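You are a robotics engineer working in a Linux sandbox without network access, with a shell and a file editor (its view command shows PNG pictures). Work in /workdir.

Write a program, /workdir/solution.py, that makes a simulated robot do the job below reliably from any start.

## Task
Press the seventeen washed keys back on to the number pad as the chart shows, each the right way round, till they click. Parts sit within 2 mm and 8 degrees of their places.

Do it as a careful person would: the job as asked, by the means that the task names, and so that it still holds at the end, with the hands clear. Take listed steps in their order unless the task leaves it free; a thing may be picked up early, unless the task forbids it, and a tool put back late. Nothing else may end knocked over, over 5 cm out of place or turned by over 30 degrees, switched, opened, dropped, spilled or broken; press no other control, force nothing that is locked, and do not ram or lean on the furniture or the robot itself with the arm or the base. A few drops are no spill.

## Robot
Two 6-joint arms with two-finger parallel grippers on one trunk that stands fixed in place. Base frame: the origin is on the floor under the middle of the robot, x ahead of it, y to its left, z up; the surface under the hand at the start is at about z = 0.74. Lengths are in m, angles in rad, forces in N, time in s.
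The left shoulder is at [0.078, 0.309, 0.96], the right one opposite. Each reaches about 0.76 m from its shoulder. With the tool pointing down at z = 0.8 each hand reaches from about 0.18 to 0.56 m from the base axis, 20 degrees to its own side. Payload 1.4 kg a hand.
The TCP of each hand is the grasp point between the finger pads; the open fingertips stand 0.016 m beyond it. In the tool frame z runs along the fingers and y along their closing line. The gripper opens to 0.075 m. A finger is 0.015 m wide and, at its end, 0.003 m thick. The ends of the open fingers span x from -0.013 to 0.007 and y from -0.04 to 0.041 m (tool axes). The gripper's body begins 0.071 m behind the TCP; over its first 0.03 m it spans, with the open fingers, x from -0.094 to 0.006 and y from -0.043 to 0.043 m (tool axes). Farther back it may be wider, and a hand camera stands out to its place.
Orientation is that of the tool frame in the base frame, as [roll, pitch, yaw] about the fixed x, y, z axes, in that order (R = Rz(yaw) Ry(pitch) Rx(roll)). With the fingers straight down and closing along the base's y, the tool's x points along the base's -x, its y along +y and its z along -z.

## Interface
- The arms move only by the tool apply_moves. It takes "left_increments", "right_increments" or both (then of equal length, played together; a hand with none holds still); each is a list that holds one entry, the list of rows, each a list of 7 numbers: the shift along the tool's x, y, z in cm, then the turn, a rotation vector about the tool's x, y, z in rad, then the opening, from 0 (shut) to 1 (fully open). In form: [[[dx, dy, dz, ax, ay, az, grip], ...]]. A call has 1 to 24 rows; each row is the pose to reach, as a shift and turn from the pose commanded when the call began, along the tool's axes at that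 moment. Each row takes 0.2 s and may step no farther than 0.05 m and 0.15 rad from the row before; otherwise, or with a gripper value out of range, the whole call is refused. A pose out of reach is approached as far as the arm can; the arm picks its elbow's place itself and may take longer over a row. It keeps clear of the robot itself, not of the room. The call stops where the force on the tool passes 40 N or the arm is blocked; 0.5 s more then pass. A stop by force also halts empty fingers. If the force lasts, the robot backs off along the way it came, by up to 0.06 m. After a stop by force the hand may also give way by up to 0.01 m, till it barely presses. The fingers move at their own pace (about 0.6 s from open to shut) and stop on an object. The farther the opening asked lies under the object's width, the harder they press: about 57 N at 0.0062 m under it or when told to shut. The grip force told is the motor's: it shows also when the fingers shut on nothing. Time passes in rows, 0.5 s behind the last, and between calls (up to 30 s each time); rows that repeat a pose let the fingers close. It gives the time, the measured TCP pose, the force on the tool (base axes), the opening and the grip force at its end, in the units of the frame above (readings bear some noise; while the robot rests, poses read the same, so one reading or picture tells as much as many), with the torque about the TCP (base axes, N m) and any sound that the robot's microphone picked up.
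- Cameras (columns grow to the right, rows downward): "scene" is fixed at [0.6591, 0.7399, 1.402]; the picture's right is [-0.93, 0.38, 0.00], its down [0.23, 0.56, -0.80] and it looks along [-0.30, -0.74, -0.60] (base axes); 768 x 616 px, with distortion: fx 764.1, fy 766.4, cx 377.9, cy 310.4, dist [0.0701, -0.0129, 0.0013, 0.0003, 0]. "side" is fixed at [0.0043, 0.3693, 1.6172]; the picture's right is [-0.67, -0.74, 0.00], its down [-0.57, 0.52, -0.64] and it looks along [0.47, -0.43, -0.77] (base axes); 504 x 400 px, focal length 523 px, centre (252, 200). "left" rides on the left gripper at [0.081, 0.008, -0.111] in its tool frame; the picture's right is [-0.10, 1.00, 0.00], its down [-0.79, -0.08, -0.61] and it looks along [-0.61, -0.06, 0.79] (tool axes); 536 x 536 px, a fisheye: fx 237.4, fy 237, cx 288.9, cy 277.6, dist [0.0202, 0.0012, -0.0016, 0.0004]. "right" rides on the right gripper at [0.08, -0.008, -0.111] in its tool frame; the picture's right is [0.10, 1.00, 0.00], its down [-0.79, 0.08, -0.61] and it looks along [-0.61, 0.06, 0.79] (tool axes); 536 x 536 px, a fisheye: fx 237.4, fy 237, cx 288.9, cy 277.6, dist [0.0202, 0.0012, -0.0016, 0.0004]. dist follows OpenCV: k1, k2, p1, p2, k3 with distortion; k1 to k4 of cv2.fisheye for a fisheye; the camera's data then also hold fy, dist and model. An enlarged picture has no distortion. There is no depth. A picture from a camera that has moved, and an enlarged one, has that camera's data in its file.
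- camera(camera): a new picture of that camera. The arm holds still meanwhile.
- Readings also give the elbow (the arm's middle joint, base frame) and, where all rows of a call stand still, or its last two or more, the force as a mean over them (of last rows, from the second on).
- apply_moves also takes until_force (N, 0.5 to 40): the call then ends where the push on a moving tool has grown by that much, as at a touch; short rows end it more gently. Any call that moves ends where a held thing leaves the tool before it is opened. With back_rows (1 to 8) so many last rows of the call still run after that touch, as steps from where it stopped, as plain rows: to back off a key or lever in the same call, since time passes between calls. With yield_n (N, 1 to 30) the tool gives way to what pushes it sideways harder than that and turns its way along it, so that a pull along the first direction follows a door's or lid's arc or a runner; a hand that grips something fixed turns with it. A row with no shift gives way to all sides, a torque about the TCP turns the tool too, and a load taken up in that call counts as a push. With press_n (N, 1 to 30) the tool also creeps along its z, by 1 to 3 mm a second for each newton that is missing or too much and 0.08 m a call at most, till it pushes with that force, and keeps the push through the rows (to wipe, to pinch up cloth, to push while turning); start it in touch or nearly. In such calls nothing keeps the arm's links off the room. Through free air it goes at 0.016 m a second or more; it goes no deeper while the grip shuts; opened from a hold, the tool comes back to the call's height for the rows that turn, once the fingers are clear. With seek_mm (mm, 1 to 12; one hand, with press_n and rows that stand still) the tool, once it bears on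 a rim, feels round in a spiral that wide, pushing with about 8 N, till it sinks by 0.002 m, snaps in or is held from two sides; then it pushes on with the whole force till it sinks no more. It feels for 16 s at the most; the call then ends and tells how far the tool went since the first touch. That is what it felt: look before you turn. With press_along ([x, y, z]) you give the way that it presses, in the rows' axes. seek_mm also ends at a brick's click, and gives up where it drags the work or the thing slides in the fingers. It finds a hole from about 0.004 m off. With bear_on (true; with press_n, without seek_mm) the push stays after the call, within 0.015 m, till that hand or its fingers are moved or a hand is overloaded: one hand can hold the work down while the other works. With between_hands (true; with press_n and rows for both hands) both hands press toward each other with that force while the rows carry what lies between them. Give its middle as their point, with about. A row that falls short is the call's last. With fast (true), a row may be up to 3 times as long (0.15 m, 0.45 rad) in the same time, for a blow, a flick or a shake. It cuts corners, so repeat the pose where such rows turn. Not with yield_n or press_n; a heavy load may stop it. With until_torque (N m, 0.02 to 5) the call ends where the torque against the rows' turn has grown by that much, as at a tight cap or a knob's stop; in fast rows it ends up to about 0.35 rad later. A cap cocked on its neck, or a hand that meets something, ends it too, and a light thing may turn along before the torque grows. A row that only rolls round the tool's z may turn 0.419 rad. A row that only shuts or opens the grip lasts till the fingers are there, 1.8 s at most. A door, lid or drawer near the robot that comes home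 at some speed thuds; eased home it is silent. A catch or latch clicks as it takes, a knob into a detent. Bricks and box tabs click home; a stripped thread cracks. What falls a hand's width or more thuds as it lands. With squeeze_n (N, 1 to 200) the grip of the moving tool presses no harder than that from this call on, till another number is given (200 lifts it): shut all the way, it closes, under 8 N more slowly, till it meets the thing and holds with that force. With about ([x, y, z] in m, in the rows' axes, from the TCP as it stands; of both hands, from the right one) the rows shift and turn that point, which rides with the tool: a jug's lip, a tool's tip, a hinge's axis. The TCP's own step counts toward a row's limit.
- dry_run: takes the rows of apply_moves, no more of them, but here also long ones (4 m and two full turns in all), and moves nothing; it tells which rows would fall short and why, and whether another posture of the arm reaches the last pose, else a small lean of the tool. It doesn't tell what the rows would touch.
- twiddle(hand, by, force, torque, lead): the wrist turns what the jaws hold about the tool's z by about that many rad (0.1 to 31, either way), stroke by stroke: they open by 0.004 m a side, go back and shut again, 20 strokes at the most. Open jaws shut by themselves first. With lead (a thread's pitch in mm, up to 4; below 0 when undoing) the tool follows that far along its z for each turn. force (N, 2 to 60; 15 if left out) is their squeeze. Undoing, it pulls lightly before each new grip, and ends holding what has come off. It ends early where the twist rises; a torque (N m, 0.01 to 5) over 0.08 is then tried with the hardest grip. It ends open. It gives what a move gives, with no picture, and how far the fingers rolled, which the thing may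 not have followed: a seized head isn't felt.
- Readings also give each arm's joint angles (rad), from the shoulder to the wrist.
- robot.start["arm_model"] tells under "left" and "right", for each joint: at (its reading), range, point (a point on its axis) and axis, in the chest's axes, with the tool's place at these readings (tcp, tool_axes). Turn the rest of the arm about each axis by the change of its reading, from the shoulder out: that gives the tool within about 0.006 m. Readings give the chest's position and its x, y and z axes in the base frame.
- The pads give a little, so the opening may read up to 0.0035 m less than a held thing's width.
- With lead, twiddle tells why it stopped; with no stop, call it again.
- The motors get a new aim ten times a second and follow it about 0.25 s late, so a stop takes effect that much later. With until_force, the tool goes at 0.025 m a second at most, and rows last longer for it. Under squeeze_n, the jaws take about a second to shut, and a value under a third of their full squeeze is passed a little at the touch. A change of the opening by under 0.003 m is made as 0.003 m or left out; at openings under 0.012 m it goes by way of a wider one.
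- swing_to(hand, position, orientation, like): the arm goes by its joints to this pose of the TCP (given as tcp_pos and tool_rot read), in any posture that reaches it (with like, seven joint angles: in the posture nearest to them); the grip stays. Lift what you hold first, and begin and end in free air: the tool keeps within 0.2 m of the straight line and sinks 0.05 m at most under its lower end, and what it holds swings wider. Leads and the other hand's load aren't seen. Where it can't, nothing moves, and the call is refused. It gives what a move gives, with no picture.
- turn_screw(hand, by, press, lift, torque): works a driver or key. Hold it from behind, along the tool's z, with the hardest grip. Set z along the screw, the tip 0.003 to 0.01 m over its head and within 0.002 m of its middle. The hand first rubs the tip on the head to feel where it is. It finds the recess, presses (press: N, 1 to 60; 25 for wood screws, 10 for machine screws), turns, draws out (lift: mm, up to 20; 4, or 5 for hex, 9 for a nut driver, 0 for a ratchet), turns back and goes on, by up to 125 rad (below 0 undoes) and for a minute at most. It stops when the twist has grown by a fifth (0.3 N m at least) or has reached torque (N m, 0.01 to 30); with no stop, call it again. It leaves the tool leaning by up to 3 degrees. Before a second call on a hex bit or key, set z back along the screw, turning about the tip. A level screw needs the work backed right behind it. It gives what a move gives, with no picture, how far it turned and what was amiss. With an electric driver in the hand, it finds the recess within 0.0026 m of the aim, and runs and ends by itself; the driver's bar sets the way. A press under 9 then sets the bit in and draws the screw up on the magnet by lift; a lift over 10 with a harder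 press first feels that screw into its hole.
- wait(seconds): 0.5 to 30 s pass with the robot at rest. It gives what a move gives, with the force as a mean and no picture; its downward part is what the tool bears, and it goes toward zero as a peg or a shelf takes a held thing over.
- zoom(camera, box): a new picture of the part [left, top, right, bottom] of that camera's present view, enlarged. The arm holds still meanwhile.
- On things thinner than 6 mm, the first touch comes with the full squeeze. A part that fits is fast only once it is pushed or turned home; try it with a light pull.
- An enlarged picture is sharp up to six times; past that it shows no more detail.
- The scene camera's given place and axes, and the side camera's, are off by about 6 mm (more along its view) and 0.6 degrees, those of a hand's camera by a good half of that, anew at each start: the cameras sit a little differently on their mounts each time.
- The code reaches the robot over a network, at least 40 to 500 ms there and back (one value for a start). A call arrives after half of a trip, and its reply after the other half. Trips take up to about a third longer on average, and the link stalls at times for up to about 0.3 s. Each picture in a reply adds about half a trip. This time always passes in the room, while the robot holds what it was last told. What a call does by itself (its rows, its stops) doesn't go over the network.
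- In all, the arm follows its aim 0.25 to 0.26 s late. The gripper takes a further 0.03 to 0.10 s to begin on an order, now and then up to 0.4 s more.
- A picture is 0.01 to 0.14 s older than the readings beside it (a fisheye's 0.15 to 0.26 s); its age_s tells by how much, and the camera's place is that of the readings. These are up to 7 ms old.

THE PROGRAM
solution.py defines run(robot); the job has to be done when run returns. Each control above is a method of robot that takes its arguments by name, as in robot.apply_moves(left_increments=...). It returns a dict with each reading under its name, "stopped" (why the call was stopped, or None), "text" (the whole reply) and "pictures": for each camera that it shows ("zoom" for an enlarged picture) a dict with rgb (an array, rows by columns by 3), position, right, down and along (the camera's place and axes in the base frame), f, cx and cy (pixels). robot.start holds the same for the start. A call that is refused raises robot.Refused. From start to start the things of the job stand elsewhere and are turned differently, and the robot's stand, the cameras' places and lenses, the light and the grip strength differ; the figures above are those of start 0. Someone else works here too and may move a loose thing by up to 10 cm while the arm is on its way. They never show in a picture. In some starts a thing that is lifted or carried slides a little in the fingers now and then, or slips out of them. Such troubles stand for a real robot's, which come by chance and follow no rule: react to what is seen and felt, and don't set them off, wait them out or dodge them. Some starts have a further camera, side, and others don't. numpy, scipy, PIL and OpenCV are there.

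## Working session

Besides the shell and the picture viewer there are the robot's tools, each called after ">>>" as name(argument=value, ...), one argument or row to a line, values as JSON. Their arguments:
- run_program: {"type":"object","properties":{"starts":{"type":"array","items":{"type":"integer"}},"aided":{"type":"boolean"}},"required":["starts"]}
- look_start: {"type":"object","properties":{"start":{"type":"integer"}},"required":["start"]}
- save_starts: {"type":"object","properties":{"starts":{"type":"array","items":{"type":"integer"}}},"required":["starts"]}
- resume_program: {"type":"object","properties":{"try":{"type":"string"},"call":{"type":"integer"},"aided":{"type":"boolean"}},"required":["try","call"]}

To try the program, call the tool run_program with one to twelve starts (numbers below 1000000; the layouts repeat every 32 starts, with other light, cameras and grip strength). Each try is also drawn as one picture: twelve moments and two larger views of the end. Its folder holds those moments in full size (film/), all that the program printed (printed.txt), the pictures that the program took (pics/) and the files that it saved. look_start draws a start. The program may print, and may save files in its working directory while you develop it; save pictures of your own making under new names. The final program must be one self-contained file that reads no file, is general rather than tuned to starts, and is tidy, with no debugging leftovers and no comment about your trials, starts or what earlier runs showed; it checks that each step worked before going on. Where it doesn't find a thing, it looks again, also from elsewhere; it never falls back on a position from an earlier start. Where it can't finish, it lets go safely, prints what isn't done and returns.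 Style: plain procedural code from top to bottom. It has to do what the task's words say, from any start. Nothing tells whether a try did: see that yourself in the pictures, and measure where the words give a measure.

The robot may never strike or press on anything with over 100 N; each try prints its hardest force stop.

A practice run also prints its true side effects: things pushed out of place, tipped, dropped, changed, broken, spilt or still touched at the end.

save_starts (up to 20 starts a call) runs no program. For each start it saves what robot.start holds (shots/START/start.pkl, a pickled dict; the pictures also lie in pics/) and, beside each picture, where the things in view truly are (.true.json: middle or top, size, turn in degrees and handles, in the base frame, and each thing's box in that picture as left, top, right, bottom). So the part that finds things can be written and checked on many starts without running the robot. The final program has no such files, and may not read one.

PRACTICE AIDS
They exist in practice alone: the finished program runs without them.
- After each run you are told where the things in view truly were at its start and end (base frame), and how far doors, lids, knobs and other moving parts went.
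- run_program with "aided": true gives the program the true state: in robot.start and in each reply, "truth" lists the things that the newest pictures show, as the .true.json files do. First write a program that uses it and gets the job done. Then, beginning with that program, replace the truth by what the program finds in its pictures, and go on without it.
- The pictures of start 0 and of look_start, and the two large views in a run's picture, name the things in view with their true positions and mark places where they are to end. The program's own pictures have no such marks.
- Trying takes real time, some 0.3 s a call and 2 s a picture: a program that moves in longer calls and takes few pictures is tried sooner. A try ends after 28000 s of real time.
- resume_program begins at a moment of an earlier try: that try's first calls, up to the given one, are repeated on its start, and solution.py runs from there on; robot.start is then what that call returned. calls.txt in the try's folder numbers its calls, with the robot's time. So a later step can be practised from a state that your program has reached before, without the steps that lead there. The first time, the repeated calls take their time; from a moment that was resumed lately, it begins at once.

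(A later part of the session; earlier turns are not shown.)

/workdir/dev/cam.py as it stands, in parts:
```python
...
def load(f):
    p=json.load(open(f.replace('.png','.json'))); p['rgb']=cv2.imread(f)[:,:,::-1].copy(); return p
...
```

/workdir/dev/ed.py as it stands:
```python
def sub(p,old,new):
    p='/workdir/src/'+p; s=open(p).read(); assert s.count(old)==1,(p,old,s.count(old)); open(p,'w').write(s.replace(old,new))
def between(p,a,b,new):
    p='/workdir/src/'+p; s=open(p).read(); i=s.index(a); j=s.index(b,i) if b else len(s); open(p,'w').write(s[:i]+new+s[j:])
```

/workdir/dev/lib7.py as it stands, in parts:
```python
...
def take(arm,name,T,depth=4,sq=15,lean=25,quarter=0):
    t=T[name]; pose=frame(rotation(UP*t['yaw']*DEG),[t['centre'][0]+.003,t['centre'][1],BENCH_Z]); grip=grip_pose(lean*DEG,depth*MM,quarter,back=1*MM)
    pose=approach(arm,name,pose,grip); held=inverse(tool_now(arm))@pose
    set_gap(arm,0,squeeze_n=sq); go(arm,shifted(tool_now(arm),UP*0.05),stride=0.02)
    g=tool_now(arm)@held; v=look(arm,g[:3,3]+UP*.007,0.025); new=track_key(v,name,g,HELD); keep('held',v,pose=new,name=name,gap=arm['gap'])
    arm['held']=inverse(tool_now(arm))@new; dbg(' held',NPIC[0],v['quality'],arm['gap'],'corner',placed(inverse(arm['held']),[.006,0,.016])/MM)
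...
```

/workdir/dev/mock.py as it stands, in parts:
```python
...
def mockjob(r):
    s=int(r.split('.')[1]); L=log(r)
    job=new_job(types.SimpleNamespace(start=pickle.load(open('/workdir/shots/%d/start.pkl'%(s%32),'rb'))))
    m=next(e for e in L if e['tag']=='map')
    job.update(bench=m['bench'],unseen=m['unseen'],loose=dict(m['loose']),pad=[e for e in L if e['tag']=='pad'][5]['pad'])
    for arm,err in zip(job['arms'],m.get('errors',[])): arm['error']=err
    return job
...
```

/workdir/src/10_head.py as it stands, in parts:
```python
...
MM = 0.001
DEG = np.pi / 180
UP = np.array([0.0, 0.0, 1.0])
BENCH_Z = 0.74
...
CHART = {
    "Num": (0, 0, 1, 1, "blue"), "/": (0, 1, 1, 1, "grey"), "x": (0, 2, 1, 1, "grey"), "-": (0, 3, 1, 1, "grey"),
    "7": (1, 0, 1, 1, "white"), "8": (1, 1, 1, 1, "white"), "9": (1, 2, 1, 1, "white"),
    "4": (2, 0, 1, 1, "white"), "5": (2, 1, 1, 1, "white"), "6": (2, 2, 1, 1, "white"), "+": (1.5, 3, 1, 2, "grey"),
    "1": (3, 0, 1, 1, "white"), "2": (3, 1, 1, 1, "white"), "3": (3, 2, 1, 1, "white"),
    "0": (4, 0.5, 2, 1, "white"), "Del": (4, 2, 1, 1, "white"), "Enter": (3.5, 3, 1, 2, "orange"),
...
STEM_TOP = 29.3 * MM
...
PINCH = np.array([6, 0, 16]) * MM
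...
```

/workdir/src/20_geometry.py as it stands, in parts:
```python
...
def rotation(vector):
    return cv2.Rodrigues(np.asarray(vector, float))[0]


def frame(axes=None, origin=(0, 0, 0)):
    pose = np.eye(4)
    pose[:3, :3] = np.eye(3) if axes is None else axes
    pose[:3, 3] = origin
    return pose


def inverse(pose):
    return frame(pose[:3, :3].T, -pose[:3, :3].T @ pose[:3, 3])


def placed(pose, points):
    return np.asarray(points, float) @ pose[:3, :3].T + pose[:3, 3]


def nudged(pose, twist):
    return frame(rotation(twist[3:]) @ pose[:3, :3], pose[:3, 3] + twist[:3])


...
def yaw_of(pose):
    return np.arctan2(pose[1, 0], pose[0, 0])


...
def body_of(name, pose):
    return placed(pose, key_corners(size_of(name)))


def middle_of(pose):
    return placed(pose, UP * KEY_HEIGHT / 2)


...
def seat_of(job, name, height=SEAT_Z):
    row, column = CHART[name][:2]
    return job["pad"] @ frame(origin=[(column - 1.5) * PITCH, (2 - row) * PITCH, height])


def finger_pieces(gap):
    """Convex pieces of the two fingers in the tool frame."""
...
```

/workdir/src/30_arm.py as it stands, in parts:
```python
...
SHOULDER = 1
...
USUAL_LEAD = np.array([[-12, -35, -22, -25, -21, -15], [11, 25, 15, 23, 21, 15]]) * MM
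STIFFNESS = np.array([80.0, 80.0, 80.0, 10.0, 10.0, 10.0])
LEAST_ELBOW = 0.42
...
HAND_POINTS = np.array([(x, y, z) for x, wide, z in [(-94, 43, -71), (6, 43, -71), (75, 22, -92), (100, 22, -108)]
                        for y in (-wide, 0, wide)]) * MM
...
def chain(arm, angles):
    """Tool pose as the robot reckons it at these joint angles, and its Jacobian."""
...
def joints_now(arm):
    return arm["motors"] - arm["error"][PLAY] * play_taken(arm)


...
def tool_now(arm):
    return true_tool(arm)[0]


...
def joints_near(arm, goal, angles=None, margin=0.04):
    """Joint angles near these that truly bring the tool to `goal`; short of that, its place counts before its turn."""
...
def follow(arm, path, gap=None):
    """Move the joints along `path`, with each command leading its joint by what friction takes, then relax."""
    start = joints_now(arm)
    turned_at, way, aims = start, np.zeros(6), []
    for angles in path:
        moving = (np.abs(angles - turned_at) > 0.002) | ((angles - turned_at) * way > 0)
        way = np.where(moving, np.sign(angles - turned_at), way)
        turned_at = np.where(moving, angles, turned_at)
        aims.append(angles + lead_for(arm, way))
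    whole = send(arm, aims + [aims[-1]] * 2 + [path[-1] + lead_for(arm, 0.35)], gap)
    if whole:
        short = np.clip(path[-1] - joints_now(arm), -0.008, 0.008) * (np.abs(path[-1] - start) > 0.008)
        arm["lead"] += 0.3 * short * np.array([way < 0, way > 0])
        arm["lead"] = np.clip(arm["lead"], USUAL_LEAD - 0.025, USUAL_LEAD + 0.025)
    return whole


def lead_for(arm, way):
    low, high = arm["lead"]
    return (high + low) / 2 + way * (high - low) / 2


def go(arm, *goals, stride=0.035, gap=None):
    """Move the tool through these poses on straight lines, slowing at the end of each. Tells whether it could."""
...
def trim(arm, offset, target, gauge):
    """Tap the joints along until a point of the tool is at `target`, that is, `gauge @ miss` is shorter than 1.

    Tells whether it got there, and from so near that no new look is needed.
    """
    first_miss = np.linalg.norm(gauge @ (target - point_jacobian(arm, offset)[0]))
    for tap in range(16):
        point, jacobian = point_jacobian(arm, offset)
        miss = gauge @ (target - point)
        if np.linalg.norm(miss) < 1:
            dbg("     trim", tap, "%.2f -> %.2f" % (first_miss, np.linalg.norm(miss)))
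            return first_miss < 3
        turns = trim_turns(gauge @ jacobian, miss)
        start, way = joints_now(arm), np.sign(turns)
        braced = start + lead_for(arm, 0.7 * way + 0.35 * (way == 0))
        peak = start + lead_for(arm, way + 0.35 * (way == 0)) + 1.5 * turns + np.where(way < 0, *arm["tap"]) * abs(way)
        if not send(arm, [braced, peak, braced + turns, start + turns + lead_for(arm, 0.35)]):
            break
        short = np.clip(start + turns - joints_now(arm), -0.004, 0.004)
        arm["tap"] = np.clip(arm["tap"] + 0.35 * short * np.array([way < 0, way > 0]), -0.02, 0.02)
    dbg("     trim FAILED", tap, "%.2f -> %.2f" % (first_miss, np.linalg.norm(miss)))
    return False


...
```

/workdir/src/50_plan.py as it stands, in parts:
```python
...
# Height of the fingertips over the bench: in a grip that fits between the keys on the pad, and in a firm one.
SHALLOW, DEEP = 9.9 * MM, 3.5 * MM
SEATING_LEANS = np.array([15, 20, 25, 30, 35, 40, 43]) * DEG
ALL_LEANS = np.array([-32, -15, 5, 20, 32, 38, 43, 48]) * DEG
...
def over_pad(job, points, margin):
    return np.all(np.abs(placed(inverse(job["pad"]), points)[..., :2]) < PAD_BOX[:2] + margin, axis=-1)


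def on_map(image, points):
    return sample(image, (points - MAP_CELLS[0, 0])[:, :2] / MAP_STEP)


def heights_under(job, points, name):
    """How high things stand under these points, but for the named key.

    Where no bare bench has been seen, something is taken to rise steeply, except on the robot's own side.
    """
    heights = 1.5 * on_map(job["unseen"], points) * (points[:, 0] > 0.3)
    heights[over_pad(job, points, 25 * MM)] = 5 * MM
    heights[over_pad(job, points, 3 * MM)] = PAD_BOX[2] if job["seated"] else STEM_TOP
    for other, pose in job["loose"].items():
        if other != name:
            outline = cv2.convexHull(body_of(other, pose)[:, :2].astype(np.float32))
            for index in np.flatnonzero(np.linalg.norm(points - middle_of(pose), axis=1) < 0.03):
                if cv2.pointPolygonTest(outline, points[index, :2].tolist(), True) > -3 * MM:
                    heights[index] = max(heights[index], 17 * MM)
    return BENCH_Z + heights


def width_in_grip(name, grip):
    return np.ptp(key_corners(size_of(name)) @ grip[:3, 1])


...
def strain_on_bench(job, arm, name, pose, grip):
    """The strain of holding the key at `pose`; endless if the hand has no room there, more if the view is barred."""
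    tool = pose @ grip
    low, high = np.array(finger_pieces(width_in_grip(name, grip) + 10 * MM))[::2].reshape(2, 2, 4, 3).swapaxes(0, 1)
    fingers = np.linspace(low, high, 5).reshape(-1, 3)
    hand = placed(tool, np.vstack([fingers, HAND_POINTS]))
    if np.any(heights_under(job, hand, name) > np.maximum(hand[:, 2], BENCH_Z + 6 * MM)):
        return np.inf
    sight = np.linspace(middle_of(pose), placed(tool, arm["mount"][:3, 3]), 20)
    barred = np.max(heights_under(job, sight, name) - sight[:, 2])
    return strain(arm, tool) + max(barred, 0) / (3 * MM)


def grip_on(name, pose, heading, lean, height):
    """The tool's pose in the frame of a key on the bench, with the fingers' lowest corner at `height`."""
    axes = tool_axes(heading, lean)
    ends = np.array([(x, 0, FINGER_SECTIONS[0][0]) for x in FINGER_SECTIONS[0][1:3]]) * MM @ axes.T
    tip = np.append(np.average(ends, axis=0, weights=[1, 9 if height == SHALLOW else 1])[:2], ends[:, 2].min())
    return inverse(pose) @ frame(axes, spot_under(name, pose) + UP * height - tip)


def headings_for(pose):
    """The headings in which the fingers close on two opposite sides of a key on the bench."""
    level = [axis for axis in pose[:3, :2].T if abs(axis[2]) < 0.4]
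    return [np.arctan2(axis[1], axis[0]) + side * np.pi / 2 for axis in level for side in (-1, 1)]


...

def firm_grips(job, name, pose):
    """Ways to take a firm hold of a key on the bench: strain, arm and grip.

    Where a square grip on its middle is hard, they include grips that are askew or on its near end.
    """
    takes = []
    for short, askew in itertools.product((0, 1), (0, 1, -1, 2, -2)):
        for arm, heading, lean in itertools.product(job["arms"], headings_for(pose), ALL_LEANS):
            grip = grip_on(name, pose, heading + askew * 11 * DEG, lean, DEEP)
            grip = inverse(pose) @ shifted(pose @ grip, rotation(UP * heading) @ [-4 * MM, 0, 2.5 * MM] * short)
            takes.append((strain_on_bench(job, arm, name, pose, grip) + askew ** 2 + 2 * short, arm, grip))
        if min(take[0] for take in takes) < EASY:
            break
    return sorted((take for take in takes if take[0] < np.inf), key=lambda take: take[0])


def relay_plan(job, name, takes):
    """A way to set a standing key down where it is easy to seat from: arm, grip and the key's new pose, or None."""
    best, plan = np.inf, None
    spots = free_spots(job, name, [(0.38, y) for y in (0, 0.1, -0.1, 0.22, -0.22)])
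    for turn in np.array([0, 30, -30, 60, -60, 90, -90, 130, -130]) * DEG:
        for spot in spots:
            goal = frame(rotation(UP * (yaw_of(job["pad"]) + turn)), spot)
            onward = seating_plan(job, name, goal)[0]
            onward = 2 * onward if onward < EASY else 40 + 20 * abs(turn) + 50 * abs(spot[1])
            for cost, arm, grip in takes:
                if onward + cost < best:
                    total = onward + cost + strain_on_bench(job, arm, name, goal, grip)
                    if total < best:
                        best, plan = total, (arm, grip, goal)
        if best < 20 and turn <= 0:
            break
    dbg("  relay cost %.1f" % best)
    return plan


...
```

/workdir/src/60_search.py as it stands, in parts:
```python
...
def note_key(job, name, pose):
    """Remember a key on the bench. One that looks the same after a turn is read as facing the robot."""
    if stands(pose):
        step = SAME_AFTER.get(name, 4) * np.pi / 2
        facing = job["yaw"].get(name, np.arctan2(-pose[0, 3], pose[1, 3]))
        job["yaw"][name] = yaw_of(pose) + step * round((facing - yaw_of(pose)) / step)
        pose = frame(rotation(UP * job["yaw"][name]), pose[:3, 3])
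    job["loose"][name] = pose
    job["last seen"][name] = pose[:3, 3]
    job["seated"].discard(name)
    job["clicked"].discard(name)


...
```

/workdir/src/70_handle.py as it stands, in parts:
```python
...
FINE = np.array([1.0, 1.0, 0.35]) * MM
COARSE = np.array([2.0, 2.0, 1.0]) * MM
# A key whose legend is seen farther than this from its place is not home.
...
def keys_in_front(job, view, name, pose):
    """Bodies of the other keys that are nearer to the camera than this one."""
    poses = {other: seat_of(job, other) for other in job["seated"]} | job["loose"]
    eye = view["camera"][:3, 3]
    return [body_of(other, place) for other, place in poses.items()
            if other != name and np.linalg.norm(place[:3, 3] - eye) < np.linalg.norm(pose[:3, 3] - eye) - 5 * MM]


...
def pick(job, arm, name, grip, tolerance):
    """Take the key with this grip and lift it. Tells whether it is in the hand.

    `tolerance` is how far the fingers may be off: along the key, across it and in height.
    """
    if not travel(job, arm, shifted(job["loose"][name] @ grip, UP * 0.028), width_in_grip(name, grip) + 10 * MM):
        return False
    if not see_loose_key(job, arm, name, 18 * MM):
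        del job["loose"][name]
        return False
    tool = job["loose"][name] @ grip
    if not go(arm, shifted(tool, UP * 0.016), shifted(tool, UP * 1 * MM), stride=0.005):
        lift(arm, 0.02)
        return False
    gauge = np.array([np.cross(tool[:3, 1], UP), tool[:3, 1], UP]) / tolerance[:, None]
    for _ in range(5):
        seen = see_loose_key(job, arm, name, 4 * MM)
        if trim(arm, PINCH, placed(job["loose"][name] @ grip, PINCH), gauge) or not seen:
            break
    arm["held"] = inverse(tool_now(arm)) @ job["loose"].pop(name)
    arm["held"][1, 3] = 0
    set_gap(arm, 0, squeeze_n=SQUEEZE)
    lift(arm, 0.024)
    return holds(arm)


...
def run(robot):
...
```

```bash
cd /workdir && cat > /tmp/f.py <<'E'
import sys; sys.path.insert(0,'/workdir/dev')
from mock import *
shown=0
for d in sorted(glob.glob('runs/024_*'))[::2]:
    S=pickle.load(open(d+'/sends.pkl','rb')); run=[]; n=0
    for e in S:
        if e['by']=='trim' and (not run or e['call']==run[-1]['call']+1): run.append(e)
        else: run=[e] if e['by']=='trim' else []
        if len(run)==16:
            n+=1
            if n!=2: continue
            print(d,e['call'],e['hand'],e['m0'].round(2).tolist(),'lead',(e['lead'][:,[1,3,4]]/MM).ravel())
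            for e in run[:14]:
                turns=e['aims'][2]-e['aims'][0]
                q0=e['m0']-e['play']*np.tanh((e['a0']-e['m0'])/.003); q1=e['m1']-e['play']*np.tanh((e['aims'][-1]-e['m1'])/.003)
                print('   want',turns[[1,3,4]]/MM,'peak',((e['aims'][1]-q0)/MM).round()[[1,3,4]],'got',(q1-q0)/MM,e['force'])
E
python /tmp/f.py
```

```text
runs/024_start17 724 right [0.39, 0.55, 2.07, 0.12, 1.65, 0.19] lead [-36.1 -20.9 -18.6  27.   24.5  21. ]
   want [1.8 0.  0. ] peak [37. 10.  8.] got [ 0.3 11.8  0.6  1.4  0.6 -0.4] [-1.1, -0.4, -0.3]
   want [-10.7   0.    0. ] peak [-61.  10.   8.] got [ -0.6 -22.9  -0.3  -0.2   0.1   0.7] [-1.1, -0.2, 1.4]
   want [12.6  0.   0. ] peak [52. 10.  8.] got [ 0.2 21.  -0.6  0.1  0.3 -0.1] [-1.5, -1.7, 0.4]
   want [-8.1  0.   0. ] peak [-56.  10.   8.] got [  0.2 -12.3   0.7   0.2   0.   -0.3] [-0.9, -0.4, 0.6]
   want [3.8 0.  0. ] peak [37. 10.  8.] got [ 1.   9.9  0.4 -0.2 -0.1  0.3] [-1.3, -0.9, -0.3]
   want [-6.4  0.   0. ] peak [-52.  10.   8.] got [ -1.2 -11.5  -0.8  -0.2  -0.7  -0.5] [-0.1, -0.4, 0.3]
   want [5.7 0.  0. ] peak [38. 10.  8.] got [0.7 7.3 0.7 0.4 0.  0.1] [0.7, -0.8, 0.5]
   want [-2.1  0.   0. ] peak [-44.  10.   8.] got [-0.1 -8.5 -0.4  0.1 -0.1  0.1] [-0.8, -0.9, 1.1]
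   want [6.6 0.  0. ] peak [39. 10.  8.] got [ 1.6  7.2  0.4  0.1  0.3 -0.1] [-0.2, -1.2, 0.9]
   want [-0.8  0.   3.3] peak [-41.  10.  31.] got [ 0.1 -6.1  0.  -0.1  2.5 -0. ] [0.2, -0.9, 0.3]
   want [5.4 0.  0. ] peak [37. 10.  8.] got [-0.5  6.5 -0.   0.2  0.3  0.1] [0.4, -1.0, -1.1]
   want [-1.2  0.   0. ] peak [-40.  10.   8.] got [-1.7 -4.6 -0.1 -0.2 -0.5  0. ] [0.3, 0.2, 0.4]
   want [ 3.4  0.  -3.5] peak [ 34.  10. -28.] got [ 0.2  4.3  0.3  0.5 -7.6  0.2] [0.3, -0.1, 0.8]
   want [-1.2  0.   4.7] peak [-39.  10.  34.] got [ 0.2 -2.1 -0.1 -0.4  5.4  0. ] [-0.4, 0.2, 0.3]
runs/024_start19 361 right [0.26, 0.43, 2.26, 0.05, 1.37, -0.52] lead [-41.3 -22.6 -14.4  25.9  17.9  17.4]
   want [-2.   0.  -3.4] peak [-54.   5. -23.] got [ -2.5 -16.    1.4  -0.8  -4.6   0.1] [-1.6, 0.2, 1.4]
   want [14.4 -4.3 -3.6] peak [ 56. -34. -23.] got [-1.8 23.4  0.2 -6.7 -3.5 -0.3] [-0.1, 0.4, 0.1]
   want [-8.9  0.  -3.6] peak [-63.   5. -23.] got [  1.9 -23.2  -0.2  -0.2  -4.7   1. ] [-1.6, -0.5, 1.8]
   want [14.5  0.   4.8] peak [55.  5. 28.] got [ 0.8 25.   0.6  0.3  0.5 -0.2] [0.0, -0.5, -0.6]
   want [-11.6   0.    5.7] peak [-65.   5.  31.] got [  3.3 -29.7  -0.2   0.2   4.7   0.8] [-0.4, -0.2, 2.0]
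   want [18.2  0.   7.3] peak [59.  5. 34.] got [-1.2 25.9 -0.3  0.4  6.8 -0.7] [-0.4, 0.1, -1.0]
   want [-7.8  0.   0. ] peak [-58.   5.   7.] got [ -1.2 -22.6  -0.   -0.7   0.8   0.7] [0.7, -0.5, 1.3]
   want [15.3  0.  -4.7] peak [ 53.   5. -24.] got [-0.2 28.1  0.5 -0.1 -3.4 -0.5] [0.7, -0.7, 0.0]
   want [-13.6   0.    0. ] peak [-65.   5.   7.] got [  0.8 -25.5  -0.1   0.5   0.8   0.2] [-1.1, -1.8, 1.5]
   want [12.2  0.   0. ] peak [47.  5.  7.] got [-2.7 20.4  0.1 -0.1 -0.8 -0.5] [-0.2, -0.5, 0.4]
   want [-8.2  0.  -5.5] peak [-56.   5. -26.] got [ -0.2 -17.2   0.    0.1  -1.2   0.2] [-0.2, 0.6, 0.6]
   want [ 9.2  0.  -4.5] peak [ 41.   5. -26.] got [ 0.6 15.2 -0.2  0.8 -4.4 -0.1] [-0.8, -0.2, 0.4]
   want [-6.3  0.   0. ] peak [-52.   5.   7.] got [  1.7 -13.5  -0.   -0.8   0.8   1.3] [0.4, -0.5, 0.7]
   want [7.4 0.  3.6] peak [37.  5. 28.] got [-0.7 10.6  0.4  0.   5.4 -0.5] [1.0, 0.2, 0.1]
runs/024_start21 554 right [0.42, 0.8, 1.45, 0.59, 1.72, 0.35] lead [-36.  -21.  -15.   26.5  22.3  17.7]
   want [  0. -15.   0.] peak [  6. -61.   7.] got [  0.2  -0.4  -0.3 -13.2  -1.1  -0.2] [-1.2, -0.3, 0.6]
   want [ 0.  -2.   1.7] peak [  6. -42.  38.] got [-0.1 -0.1  0.1 -0.6  1.4 -0.1] [0.4, 0.2, -0.2]
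   want [ 0.  -1.8  0. ] peak [  6. -42.   7.] got [-0.3 -0.   0.1  0.1  0.  -0.1] [2.2, 0.3, 0.5]
   want [ 0.  -2.2  0. ] peak [  6. -43.   7.] got [ 0.5  0.2 -0.  -0.1 -0.1  0.2] [0.6, -1.0, 0.3]
   want [ 0.  -2.2  0. ] peak [  6. -44.   7.] got [ 0.1  0.2 -0.  -0.1 -0.   0.1] [-0.2, -1.6, -0.1]
   want [ 0.  -2.3  0. ] peak [  6. -44.   7.] got [-0.3  0.  -0.  -0.   0.  -0.2] [-0.2, 0.2, 0.3]
   want [ 0.  -2.4  0. ] peak [  6. -45.   7.] got [ 1.2  0.  -0.   0.  -0.   0.1] [-1.0, -1.3, -0.3]
   want [ 0.  -2.5  1.8] peak [  6. -45.  39.] got [ 0.2  0.  -0.   0.1  0.9  0.1] [0.8, 1.0, 0.5]
   want [ 0.  -2.7  0. ] peak [  6. -45.   7.] got [-0.2  0.1  0.  -0.1 -0.5 -0.1] [0.9, 0.1, 0.1]
   want [ 0.  -2.8  0. ] peak [  6. -45.   7.] got [-0.1 -0.   0.7 -1.2  0.  -0.1] [2.0, 0.5, 0.0]
   want [ 0.  -2.4  0. ] peak [  6. -45.   7.] got [ 0.  -0.4  1.2 -0.7  0.   0. ] [0.9, -0.1, 0.2]
   want [ 0.  -3.1  0. ] peak [  6. -46.   7.] got [ 0.2 -0.  -0.1  0.1 -0.   0.1] [0.8, 0.7, 0.0]
   want [ 0.  -3.1  0. ] peak [  6. -46.   7.] got [ 0.3  0.  -0.  -0.   0.5  0.1] [1.1, -0.2, -0.3]
   want [ 0.  -3.1  0. ] peak [  6. -46.   7.] got [-0.7  0.2 -0.  -0.1  0.  -0.3] [-0.2, -0.2, 0.8]
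runs/024_start23 739 left [0.23, 0.37, 2.37, 0.48, 1.95, 1.65] lead [-31.6 -10.8 -18.7  23.7  39.7  27.6]
   want [-6.6  0.   0. ] peak [-57.  23.  13.] got [  1.2 -18.8  -0.3   3.6  -1.8   2.4] [-0.3, 0.7, 1.7]
   want [11.8  0.   0. ] peak [49. 23. 13.] got [-0.6 20.1  0.1  1.9 -0.4  2.4] [1.4, 0.1, 1.8]
   want [-8.8  0.   0. ] peak [-59.  23.  13.] got [  1.1 -24.    1.2   0.7   0.3   1.3] [0.2, 0.0, 2.0]
   want [14.5  0.   6.2] peak [52. 23. 41.] got [-0.2 23.6 -0.3  3.9  8.5  4.9] [0.2, 0.5, 1.0]
   want [-9.6  0.  -3.1] peak [-59.  23. -32.] got [ -3.1 -26.6   1.    2.5  -3.8   2.5] [-0.5, 0.2, 1.3]
   want [17.5 -8.5  0. ] peak [ 55. -28.  13.] got [ 1.1 25.  -0.3 -0.5  0.4  0.4] [1.9, -0.9, 2.6]
   want [-7.6 -7.2  0. ] peak [-55. -28.  13.] got [  3.  -20.5   0.2   0.1   0.2   0.8] [0.6, 0.5, 2.3]
   want [13.  -7.7  0. ] peak [ 47. -30.  13.] got [-0.2 21.3  0.2  1.5 -0.3  4.1] [0.2, 0.7, 1.2]
   want [-8.8 -8.3  0. ] peak [-55. -32.  13.] got [  0.2 -18.8  -0.3  -0.2   0.3   2.8] [-1.0, 0.5, 1.7]
   want [10.6 -7.5  0. ] peak [ 41. -33.  13.] got [-0.1 18.5  0.4  0.3 -0.   4. ] [-0.6, 1.4, 1.0]
   want [-8.6 -7.3  0. ] peak [-53. -34.  13.] got [ -0.2 -20.2   0.2   0.   -0.1   2. ] [0.1, 1.0, 3.0]
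   want [11.9 -7.5  0. ] peak [ 42. -35.  13.] got [ 0.7 19.5  1.4 -1.3  0.5  1. ] [1.2, -0.2, 1.3]
   want [-8.8 -7.4  0. ] peak [-52. -37.  13.] got [  0.  -20.   -0.7   2.5   0.2   2.1] [-1.2, 1.3, 0.9]
   want [12. -9.  0.] peak [ 41. -40.  13.] got [-0.2 18.2  0.1 -1.4  0.3  1.5] [0.9, -0.2, -0.2]
runs/024_start26 446 right [-0.02, 0.75, 1.76, 0.04, 1.38, -0.29] lead [-48.2 -36.1 -15.6  23.3   4.4  31.3]
   want [-4.2  0.   0. ] peak [-44.  -9.  16.] got [ 0.9 -0.4  0.  -0.1  1.9  0.4] [1.1, 0.8, 0.6]
   want [-3.9  0.   0. ] peak [-45.  -9.  16.] got [ 0.   0.  -0.  -0.   0.   0.1] [-0.9, -0.4, -0.8]
   want [-4.  0.  0.] peak [-46.  -9.  16.] got [ 0.8 -0.1 -0.7  1.3  0.4  0.2] [-0.9, -0.5, -1.0]
   want [-3.8  0.   0. ] peak [-47.  -9.  16.] got [ 0.9 -0.4 -0.3  0.1 -0.4 -0.4] [-0.9, -1.1, -0.4]
   want [-3.4  0.   0. ] peak [-48.  -9.  16.] got [-0.1 -0.2 -0.   0.1 -0.   0. ] [-0.6, 0.2, 0.0]
   want [-3.2  0.   0. ] peak [-49.  -9.  16.] got [-0.4  0.   0.   0.  -0.  -0.2] [0.0, -0.2, 0.3]
   want [-3.3  0.   0. ] peak [-50.  -9.  16.] got [ 0.7 -0.8  0.8  0.1  0.   0.3] [-0.5, -0.2, 0.1]
   want [-3.  0.  0.] peak [-51.  -9.  16.] got [-0.4  0.8 -0.8  2.  -0.2 -0.3] [-1.8, -0.6, -0.2]
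   want [-3.8  0.   1.5] peak [-53.  -9.  50.] got [-0.9 -0.6  0.4 -0.3 12.2  0.5] [-1.3, 0.1, 1.0]
   want [ -2.5  -3.6 -13.3] peak [-52. -44. -38.] got [ 1.2 -0.2  0.  -2.5 -7.3 -0.1] [-0.5, 0.3, 0.3]
   want [-2.8  0.   0. ] peak [-53.  -9.  16.] got [-0.4 -0.1 -0.   0.3  0.6 -0.1] [-0.6, -0.1, -0.3]
   want [-2.7  0.  -4.4] peak [-54.  -9. -26.] got [ 0.4 -0.   0.  -0.2 -0.6  0.2] [0.8, 0.2, 0.5]
   want [-2.7  0.   0. ] peak [-55.  -9.  16.] got [-0.3 -0.   0.  -0.1  0.4 -0.1] [-1.3, 0.3, 0.0]
   want [-2.6  0.  -4. ] peak [-56.  -9. -26.] got [ 0.9 -0.6  0.   0.9 -2.1  0.3] [-1.1, -0.3, 0.0]
runs/024_start30 416 right [-0.18, 1.06, 1.16, 0.4, 1.34, -0.42] lead [-36.5 -17.5 -15.6  29.2  14.9  17.2]
   want [4.7 0.  4.6] peak [39.  4. 41.] got [ 0.9  0.8 -1.9  2.4 14.5  0.3] [-3.3, -0.1, 1.1]
   want [ 4.4  0.  -6.7] peak [ 40.   4. -26.] got [-0.9  5.4  1.8 -2.6 -5.6  0.7] [0.9, -0.1, 0.2]
   want [-1.5  0.  -3.9] peak [-39.   4. -22.] got [-0.6 -0.1  0.   0.4 -5.6 -1.4] [0.3, -0.3, 0.4]
   want [-1.3  0.   0. ] peak [-39.   4.   7.] got [ 0.5 -1.5  1.9 -0.8  0.1  1.2] [2.7, -1.4, 0.2]
   want [-0.8  0.   0. ] peak [-38.   4.   7.] got [-1.1 -0.1  1.7 -0.4  0.6  0.4] [3.8, -1.6, 0.4]
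   want [-0.9 -4.   0. ] peak [-39. -43.   7.] got [ -0.9  -0.3   3.4 -16.1  -0.1   0. ] [4.6, -0.7, 0.4]
   want [-1.6  7.8 -5.4] peak [-40.  29. -23.] got [-0.7 -0.1  1.7  7.5 -4.2 -0.2] [2.7, 1.0, 1.0]
   want [-2.4  0.   0. ] peak [-41.   4.   7.] got [ 3.5  0.6 -1.4  1.2  0.5  0.6] [0.4, -0.4, 0.7]
   want [-2.7  0.   7.5] peak [-43.   4.  44.] got [ 0.6 -0.  -0.7  0.6 12.  -0.8] [-0.9, 0.4, -0.5]
   want [-2.5  0.   0. ] peak [-44.   4.   7.] got [-0.3 -0.8  1.9 -1.8 -0.2  1. ] [1.3, -0.4, 0.4]
   want [-2.5  0.   0. ] peak [-44.   4.   7.] got [-1.2  0.7 -1.3  0.7 -0.3 -0.4] [0.0, -0.6, 0.4]
   want [-2.3  0.  -6.6] peak [-45.   4. -26.] got [-2.4 -0.8  1.3 -0.8 -8.1  0. ] [1.0, -0.7, 0.2]
   want [-1.8  0.  -5.9] peak [-45.   4. -24.] got [ 0.1  0.8 -1.6  5.  -9.3  0.1] [-0.6, 0.0, 0.0]
   want [-1.6 -4.6  0. ] peak [-45. -43.   7.] got [ 2.5 -1.5  2.4 -2.4  1.2  0. ] [2.1, -0.5, 1.1]
```

```bash
cd /workdir && python - <<'E'
import sys; sys.path.insert(0,'dev')
from ed import sub, between
# --- friction and trim
between('30_arm.py',"def lead_for","def go(",'''def lead_for(arm, way, angles=None):
    """How far the command leads the joints to move them this way. The shoulder's friction grows with the reach."""
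    low, high = arm["lead"]
    lead = (high + low) / 2 + way * (high - low) / 2
    lead[SHOULDER] *= 0.3 - 1.65 * chain(arm, arm["motors"] if angles is None else angles)[1][2, SHOULDER]
    return lead


''')
sub('30_arm.py',"aims.append(angles + lead_for(arm, way))","aims.append(angles + lead_for(arm, way, angles))")
sub('30_arm.py',"[path[-1] + lead_for(arm, 0.35)]","[path[-1] + lead_for(arm, 0.35, path[-1])]")
sub('30_arm.py',"+ 1.5 * turns + np.where","+ TAP_GAIN * turns + np.where")
sub('30_arm.py',"""        short = np.clip(start + turns - joints_now(arm), -0.004, 0.004)
        arm["tap"] = np.clip(arm["tap"] + 0.35 * short * np.array([way < 0, way > 0]), -0.02, 0.02)
""","""        moved = joints_now(arm) - start
        stuck = moved * way < np.minimum(0.0006, abs(turns) / 2)
        more = np.where(stuck, 0.002 * way, np.clip(0.4 * (turns - moved), -0.004, 0.004))
        arm["tap"] = np.clip(arm["tap"] + more * np.array([way < 0, way > 0]), -0.028, 0.028)
""")
sub('30_arm.py',"STIFFNESS =","TAP_GAIN = np.array([1.0, 1.0, 1.0, 1.3, 1.3, 1.0])\nSTIFFNESS =")
# --- tie-break of keys that look the same
sub('60_search.py','np.arctan2(-pose[0, 3], pose[1, 3]))','(yaw_of(job["pad"]) + np.arctan2(-pose[0, 3], pose[1, 3])) / 2)')
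sub('60_search.py',"is read as facing the robot.","is read in the way that needs least turning.")
# --- heights
between('50_plan.py',"def heights_under","def width_in_grip",'''def known_keys(job):
    return {name: seat_of(job, name) for name in job["seated"]} | job["loose"]


def heights_under(job, points, name):
    """How high things stand under these points, but for the named key.

    Where no bare bench has been seen, something is taken to rise steeply, except on the robot's own side.
    """
    heights = 1.5 * on_map(job["unseen"], points) * (points[:, 0] > 0.3)
    heights[over_pad(job, points, 25 * MM)] = 5 * MM
    heights[over_pad(job, points, 3 * MM)] = STEM_TOP
    for other, pose in known_keys(job).items():
        near = np.flatnonzero(np.linalg.norm((points - pose[:3, 3])[:, :2], axis=1) < 0.035)
        if other != name and len(near):
            body = body_of(other, pose)
            outline = cv2.convexHull(body[:, :2].astype(np.float32))
            for index in near:
                if cv2.pointPolygonTest(outline, points[index, :2].tolist(), True) > -3 * MM:
                    heights[index] = max(heights[index], body[:, 2].max() + 1 * MM - BENCH_Z)
    return BENCH_Z + heights


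''')
sub('50_plan.py','''    low, high = np.array(finger_pieces(width_in_grip(name, grip) + 10 * MM))[::2].reshape(2, 2, 4, 3).swapaxes(0, 1)
    fingers = np.linspace(low, high, 5).reshape(-1, 3)
    hand = placed(tool, np.vstack([fingers, HAND_POINTS]))
''','''    low, high = np.array(finger_pieces(width_in_grip(name, grip) + 10 * MM))[::2].reshape(2, 2, 4, 3).swapaxes(0, 1)
    fingers = np.linspace(low, high, 5).reshape(-1, 3)
    hand = placed(tool, np.vstack([fingers, low.reshape(-1, 3) * [1, 0.6, 1], HAND_POINTS]))
''')
between('50_plan.py',"def firm_grips","def relay_plan",'''def firm_grips(job, name, pose):
    """Ways to take a firm hold of a key on the bench: strain, arm and grip.

    Where a square grip on its middle is hard, they include grips on its near end, askew or with the hand banked.
    """
    odd_grips = itertools.product((0, 1), range(-4, 5), range(-2, 3))
    takes = []
    for oddness, short, askew, bank in sorted((2 * odd[0] + odd[1] ** 2 + 3 * odd[2] ** 2, *odd) for odd in odd_grips):
        if takes and takes[0][0] < oddness + 2:
            break
        for arm, square, lean in itertools.product(job["arms"], headings_for(pose), ALL_LEANS):
            heading = square + askew * 11 * DEG
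            ahead = rotation(UP * heading)[:, 0]
            pinch = pose @ grip_on(name, pose, heading, lean, DEEP) @ frame(origin=PINCH)
            shift = -4 * MM * short * ahead + max(2 * MM * short, 1.3 * MM * abs(bank)) * UP
            grip = inverse(pose) @ nudged(pinch, np.append(shift, bank * 10 * DEG * ahead)) @ frame(origin=-PINCH)
            takes.append((strain_on_bench(job, arm, name, pose, grip) + oddness, arm, grip))
        takes = sorted((take for take in takes if take[0] < np.inf), key=lambda take: take[0])
    return takes


def squared(held):
    """The pose in the tool frame that a key takes when the fingers, shutting on it at `held`, turn it square."""
    across = max(np.vstack([held[:3, :2].T, -held[:3, :2].T]), key=lambda axis: axis[1])
    axes = Rotation.align_vectors([[0, 1, 0]], [across])[0].as_matrix() @ held[:3, :3]
    return frame(axes, middle_of(held) * [1, 0, 1] - middle_of(frame(axes)))


''')
sub('50_plan.py',"SHALLOW, DEEP = 9.9 * MM, 3.5 * MM","SHALLOW, DEEP = 9.9 * MM, 4.2 * MM")
sub('70_handle.py','''    arm["held"] = inverse(tool_now(arm)) @ job["loose"].pop(name)
    arm["held"][1, 3] = 0
''','''    arm["held"] = squared(inverse(tool_now(arm)) @ job["loose"].pop(name))
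''')
sub('70_handle.py','''    poses = {other: seat_of(job, other) for other in job["seated"]} | job["loose"]
''','')
sub('70_handle.py',"for other, place in poses.items()","for other, place in known_keys(job).items()")
sub('70_handle.py',"COARSE = np.array([2.0, 2.0, 1.0])","COARSE = np.array([2.0, 2.5, 1.4])")
sub('50_plan.py',"total = onward + cost + strain_on_bench(job, arm, name, goal, grip)","total = onward + cost + strain_on_bench(job, arm, name, goal, inverse(squared(inverse(grip))))")
E
python - <<'E'
import scipy; print(scipy.__version__)
E
sh dev/build.sh; cat > /tmp/e.py <<'E'
import sys; sys.path.insert(0,'/workdir/dev')
from mock import *
show.dbg=lambda *a:None
for r,n in (('24.76','3'),('24.29','4'),('24.26','8')):
  for seated in (0,1):
    job=mockjob(r); t=time.time()
    if seated: job['seated']=set(CHART)-{n}; job['loose']={n:job['loose'][n]}
    p=job['loose'][n]; tk=firm_grips(job,n,p)
    print(r,n,seated,'%.0fs'%(time.time()-t),len(tk))
    for c,arm,g in tk[:3]:
        tool=p@g; print('   %.1f'%c,arm['hand'],'lean %.0f'%(np.arccos(-tool[2,2])/DEG),'bank %.0f'%(np.arcsin(tool[2,1])/DEG),'askew %.0f'%(np.arccos(np.abs(g[:2,1]).max())/DEG),joints_near(arm,tool).round(2).tolist(),placed(g,PINCH)/MM,placed(tool,HAND_POINTS[[7,10]])/MM)
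    print('  ',relay_plan(job,n,tk) is not None)
E
python /tmp/e.py
```

```text
1.16.1
24.76 3 0 11s 5
   12.7 left lean 49 bank 10 askew 15 [0.33, 1.39, 0.61, 0.41, 1.17, -0.57] [-3.3 -0.6  5.5] [[614.8 145.8 767.2]
 [601.4 171.1 759.4]]
   13.7 left lean 49 bank 10 askew 15 [0.33, 1.36, 0.68, 0.38, 1.17, -0.57] [-7.2 -1.4  6.2] [[612.7 149.2 767.9]
 [599.4 174.6 760.1]]
   18.0 left lean 48 bank 0 askew 22 [0.32, 1.43, 0.53, 0.47, 1.19, -0.32] [-6.8 -2.8  6.2] [[595.1 136.  768.2]
 [576.2 157.4 760.3]]
   True
24.76 3 1 12s 4
   12.7 left lean 49 bank 10 askew 15 [0.33, 1.39, 0.61, 0.41, 1.17, -0.57] [-3.3 -0.6  5.5] [[614.8 145.8 767.2]
 [601.4 171.1 759.4]]
   13.7 left lean 49 bank 10 askew 15 [0.33, 1.36, 0.68, 0.38, 1.17, -0.57] [-7.2 -1.4  6.2] [[612.7 149.2 767.9]
 [599.4 174.6 760.1]]
   18.0 left lean 48 bank 0 askew 22 [0.32, 1.43, 0.53, 0.47, 1.19, -0.32] [-6.8 -2.8  6.2] [[595.1 136.  768.2]
 [576.2 157.4 760.3]]
   True
24.29 4 0 11s 12
   9.9 right lean 49 bank 10 askew 15 [0.2, 1.31, 0.79, 0.17, 1.67, 0.35] [-0.6  3.3  5.5] [[ 596.7 -170.8  771.6]
 [ 568.5 -166.   763.8]]
   10.1 right lean 49 bank 10 askew 10 [0.23, 1.34, 0.72, 0.25, 1.84, 0.51] [-0.   3.3  5.5] [[ 601.4 -146.3  771.6]
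 [ 574.6 -136.2  763.8]]
   10.1 right lean 48 bank 0 askew 11 [0.24, 1.39, 0.6, 0.32, 1.81, 0.26] [-0.6  3.3  4.2] [[ 597.2 -167.2  770.6]
 [ 568.8 -163.7  762.7]]
   True
24.29 4 1 15s 12
   9.9 right lean 49 bank 10 askew 15 [0.2, 1.31, 0.79, 0.17, 1.67, 0.35] [-0.6  3.3  5.5] [[ 596.7 -170.8  771.6]
 [ 568.5 -166.   763.8]]
   10.1 right lean 49 bank 10 askew 10 [0.23, 1.34, 0.72, 0.25, 1.84, 0.51] [-0.   3.3  5.5] [[ 601.4 -146.3  771.6]
 [ 574.6 -136.2  763.8]]
   10.1 right lean 48 bank 0 askew 11 [0.24, 1.39, 0.6, 0.32, 1.81, 0.26] [-0.6  3.3  4.2] [[ 597.2 -167.2  770.6]
 [ 568.8 -163.7  762.7]]
   True
24.26 8 0 1s 5
   3.7 left lean 43 bank 0 askew 0 [0.46, 1.2, 0.94, 0.29, 1.87, 0.36] [ 0.  -3.7  4.2] [[518.9  57.2 777.9]
 [489.7  58.2 772.6]]
   3.9 left lean 43 bank 0 askew 11 [0.43, 1.17, 1.02, 0.2, 1.73, 0.19] [-0.7 -3.6  4.2] [[522.1  81.5 777.9]
 [493.6  88.1 772.6]]
   6.0 left lean 38 bank 0 askew 11 [0.42, 1.27, 0.77, 0.44, 1.71, 0.2] [-0.8 -3.9  4.2] [[525.   80.8 788.6]
 [496.2  87.5 785.9]]
   True
24.26 8 1 1s 7
   3.0 left lean 48 bank 0 askew 0 [0.47, 1.14, 1.12, 0.08, 1.91, 0.34] [ 0.  -3.3  4.2] [[516.9  57.3 767. ]
 [488.3  58.3 759.1]]
   3.7 left lean 43 bank 0 askew 0 [0.46, 1.2, 0.94, 0.29, 1.87, 0.36] [ 0.  -3.7  4.2] [[518.9  57.2 777.9]
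 [489.7  58.2 772.6]]
   3.7 left lean 48 bank 0 askew 11 [0.43, 1.11, 1.2, -0.0, 1.74, 0.18] [-0.6 -3.3  4.2] [[520.1  81.9 767. ]
 [492.3  88.4 759.1]]
   True
```

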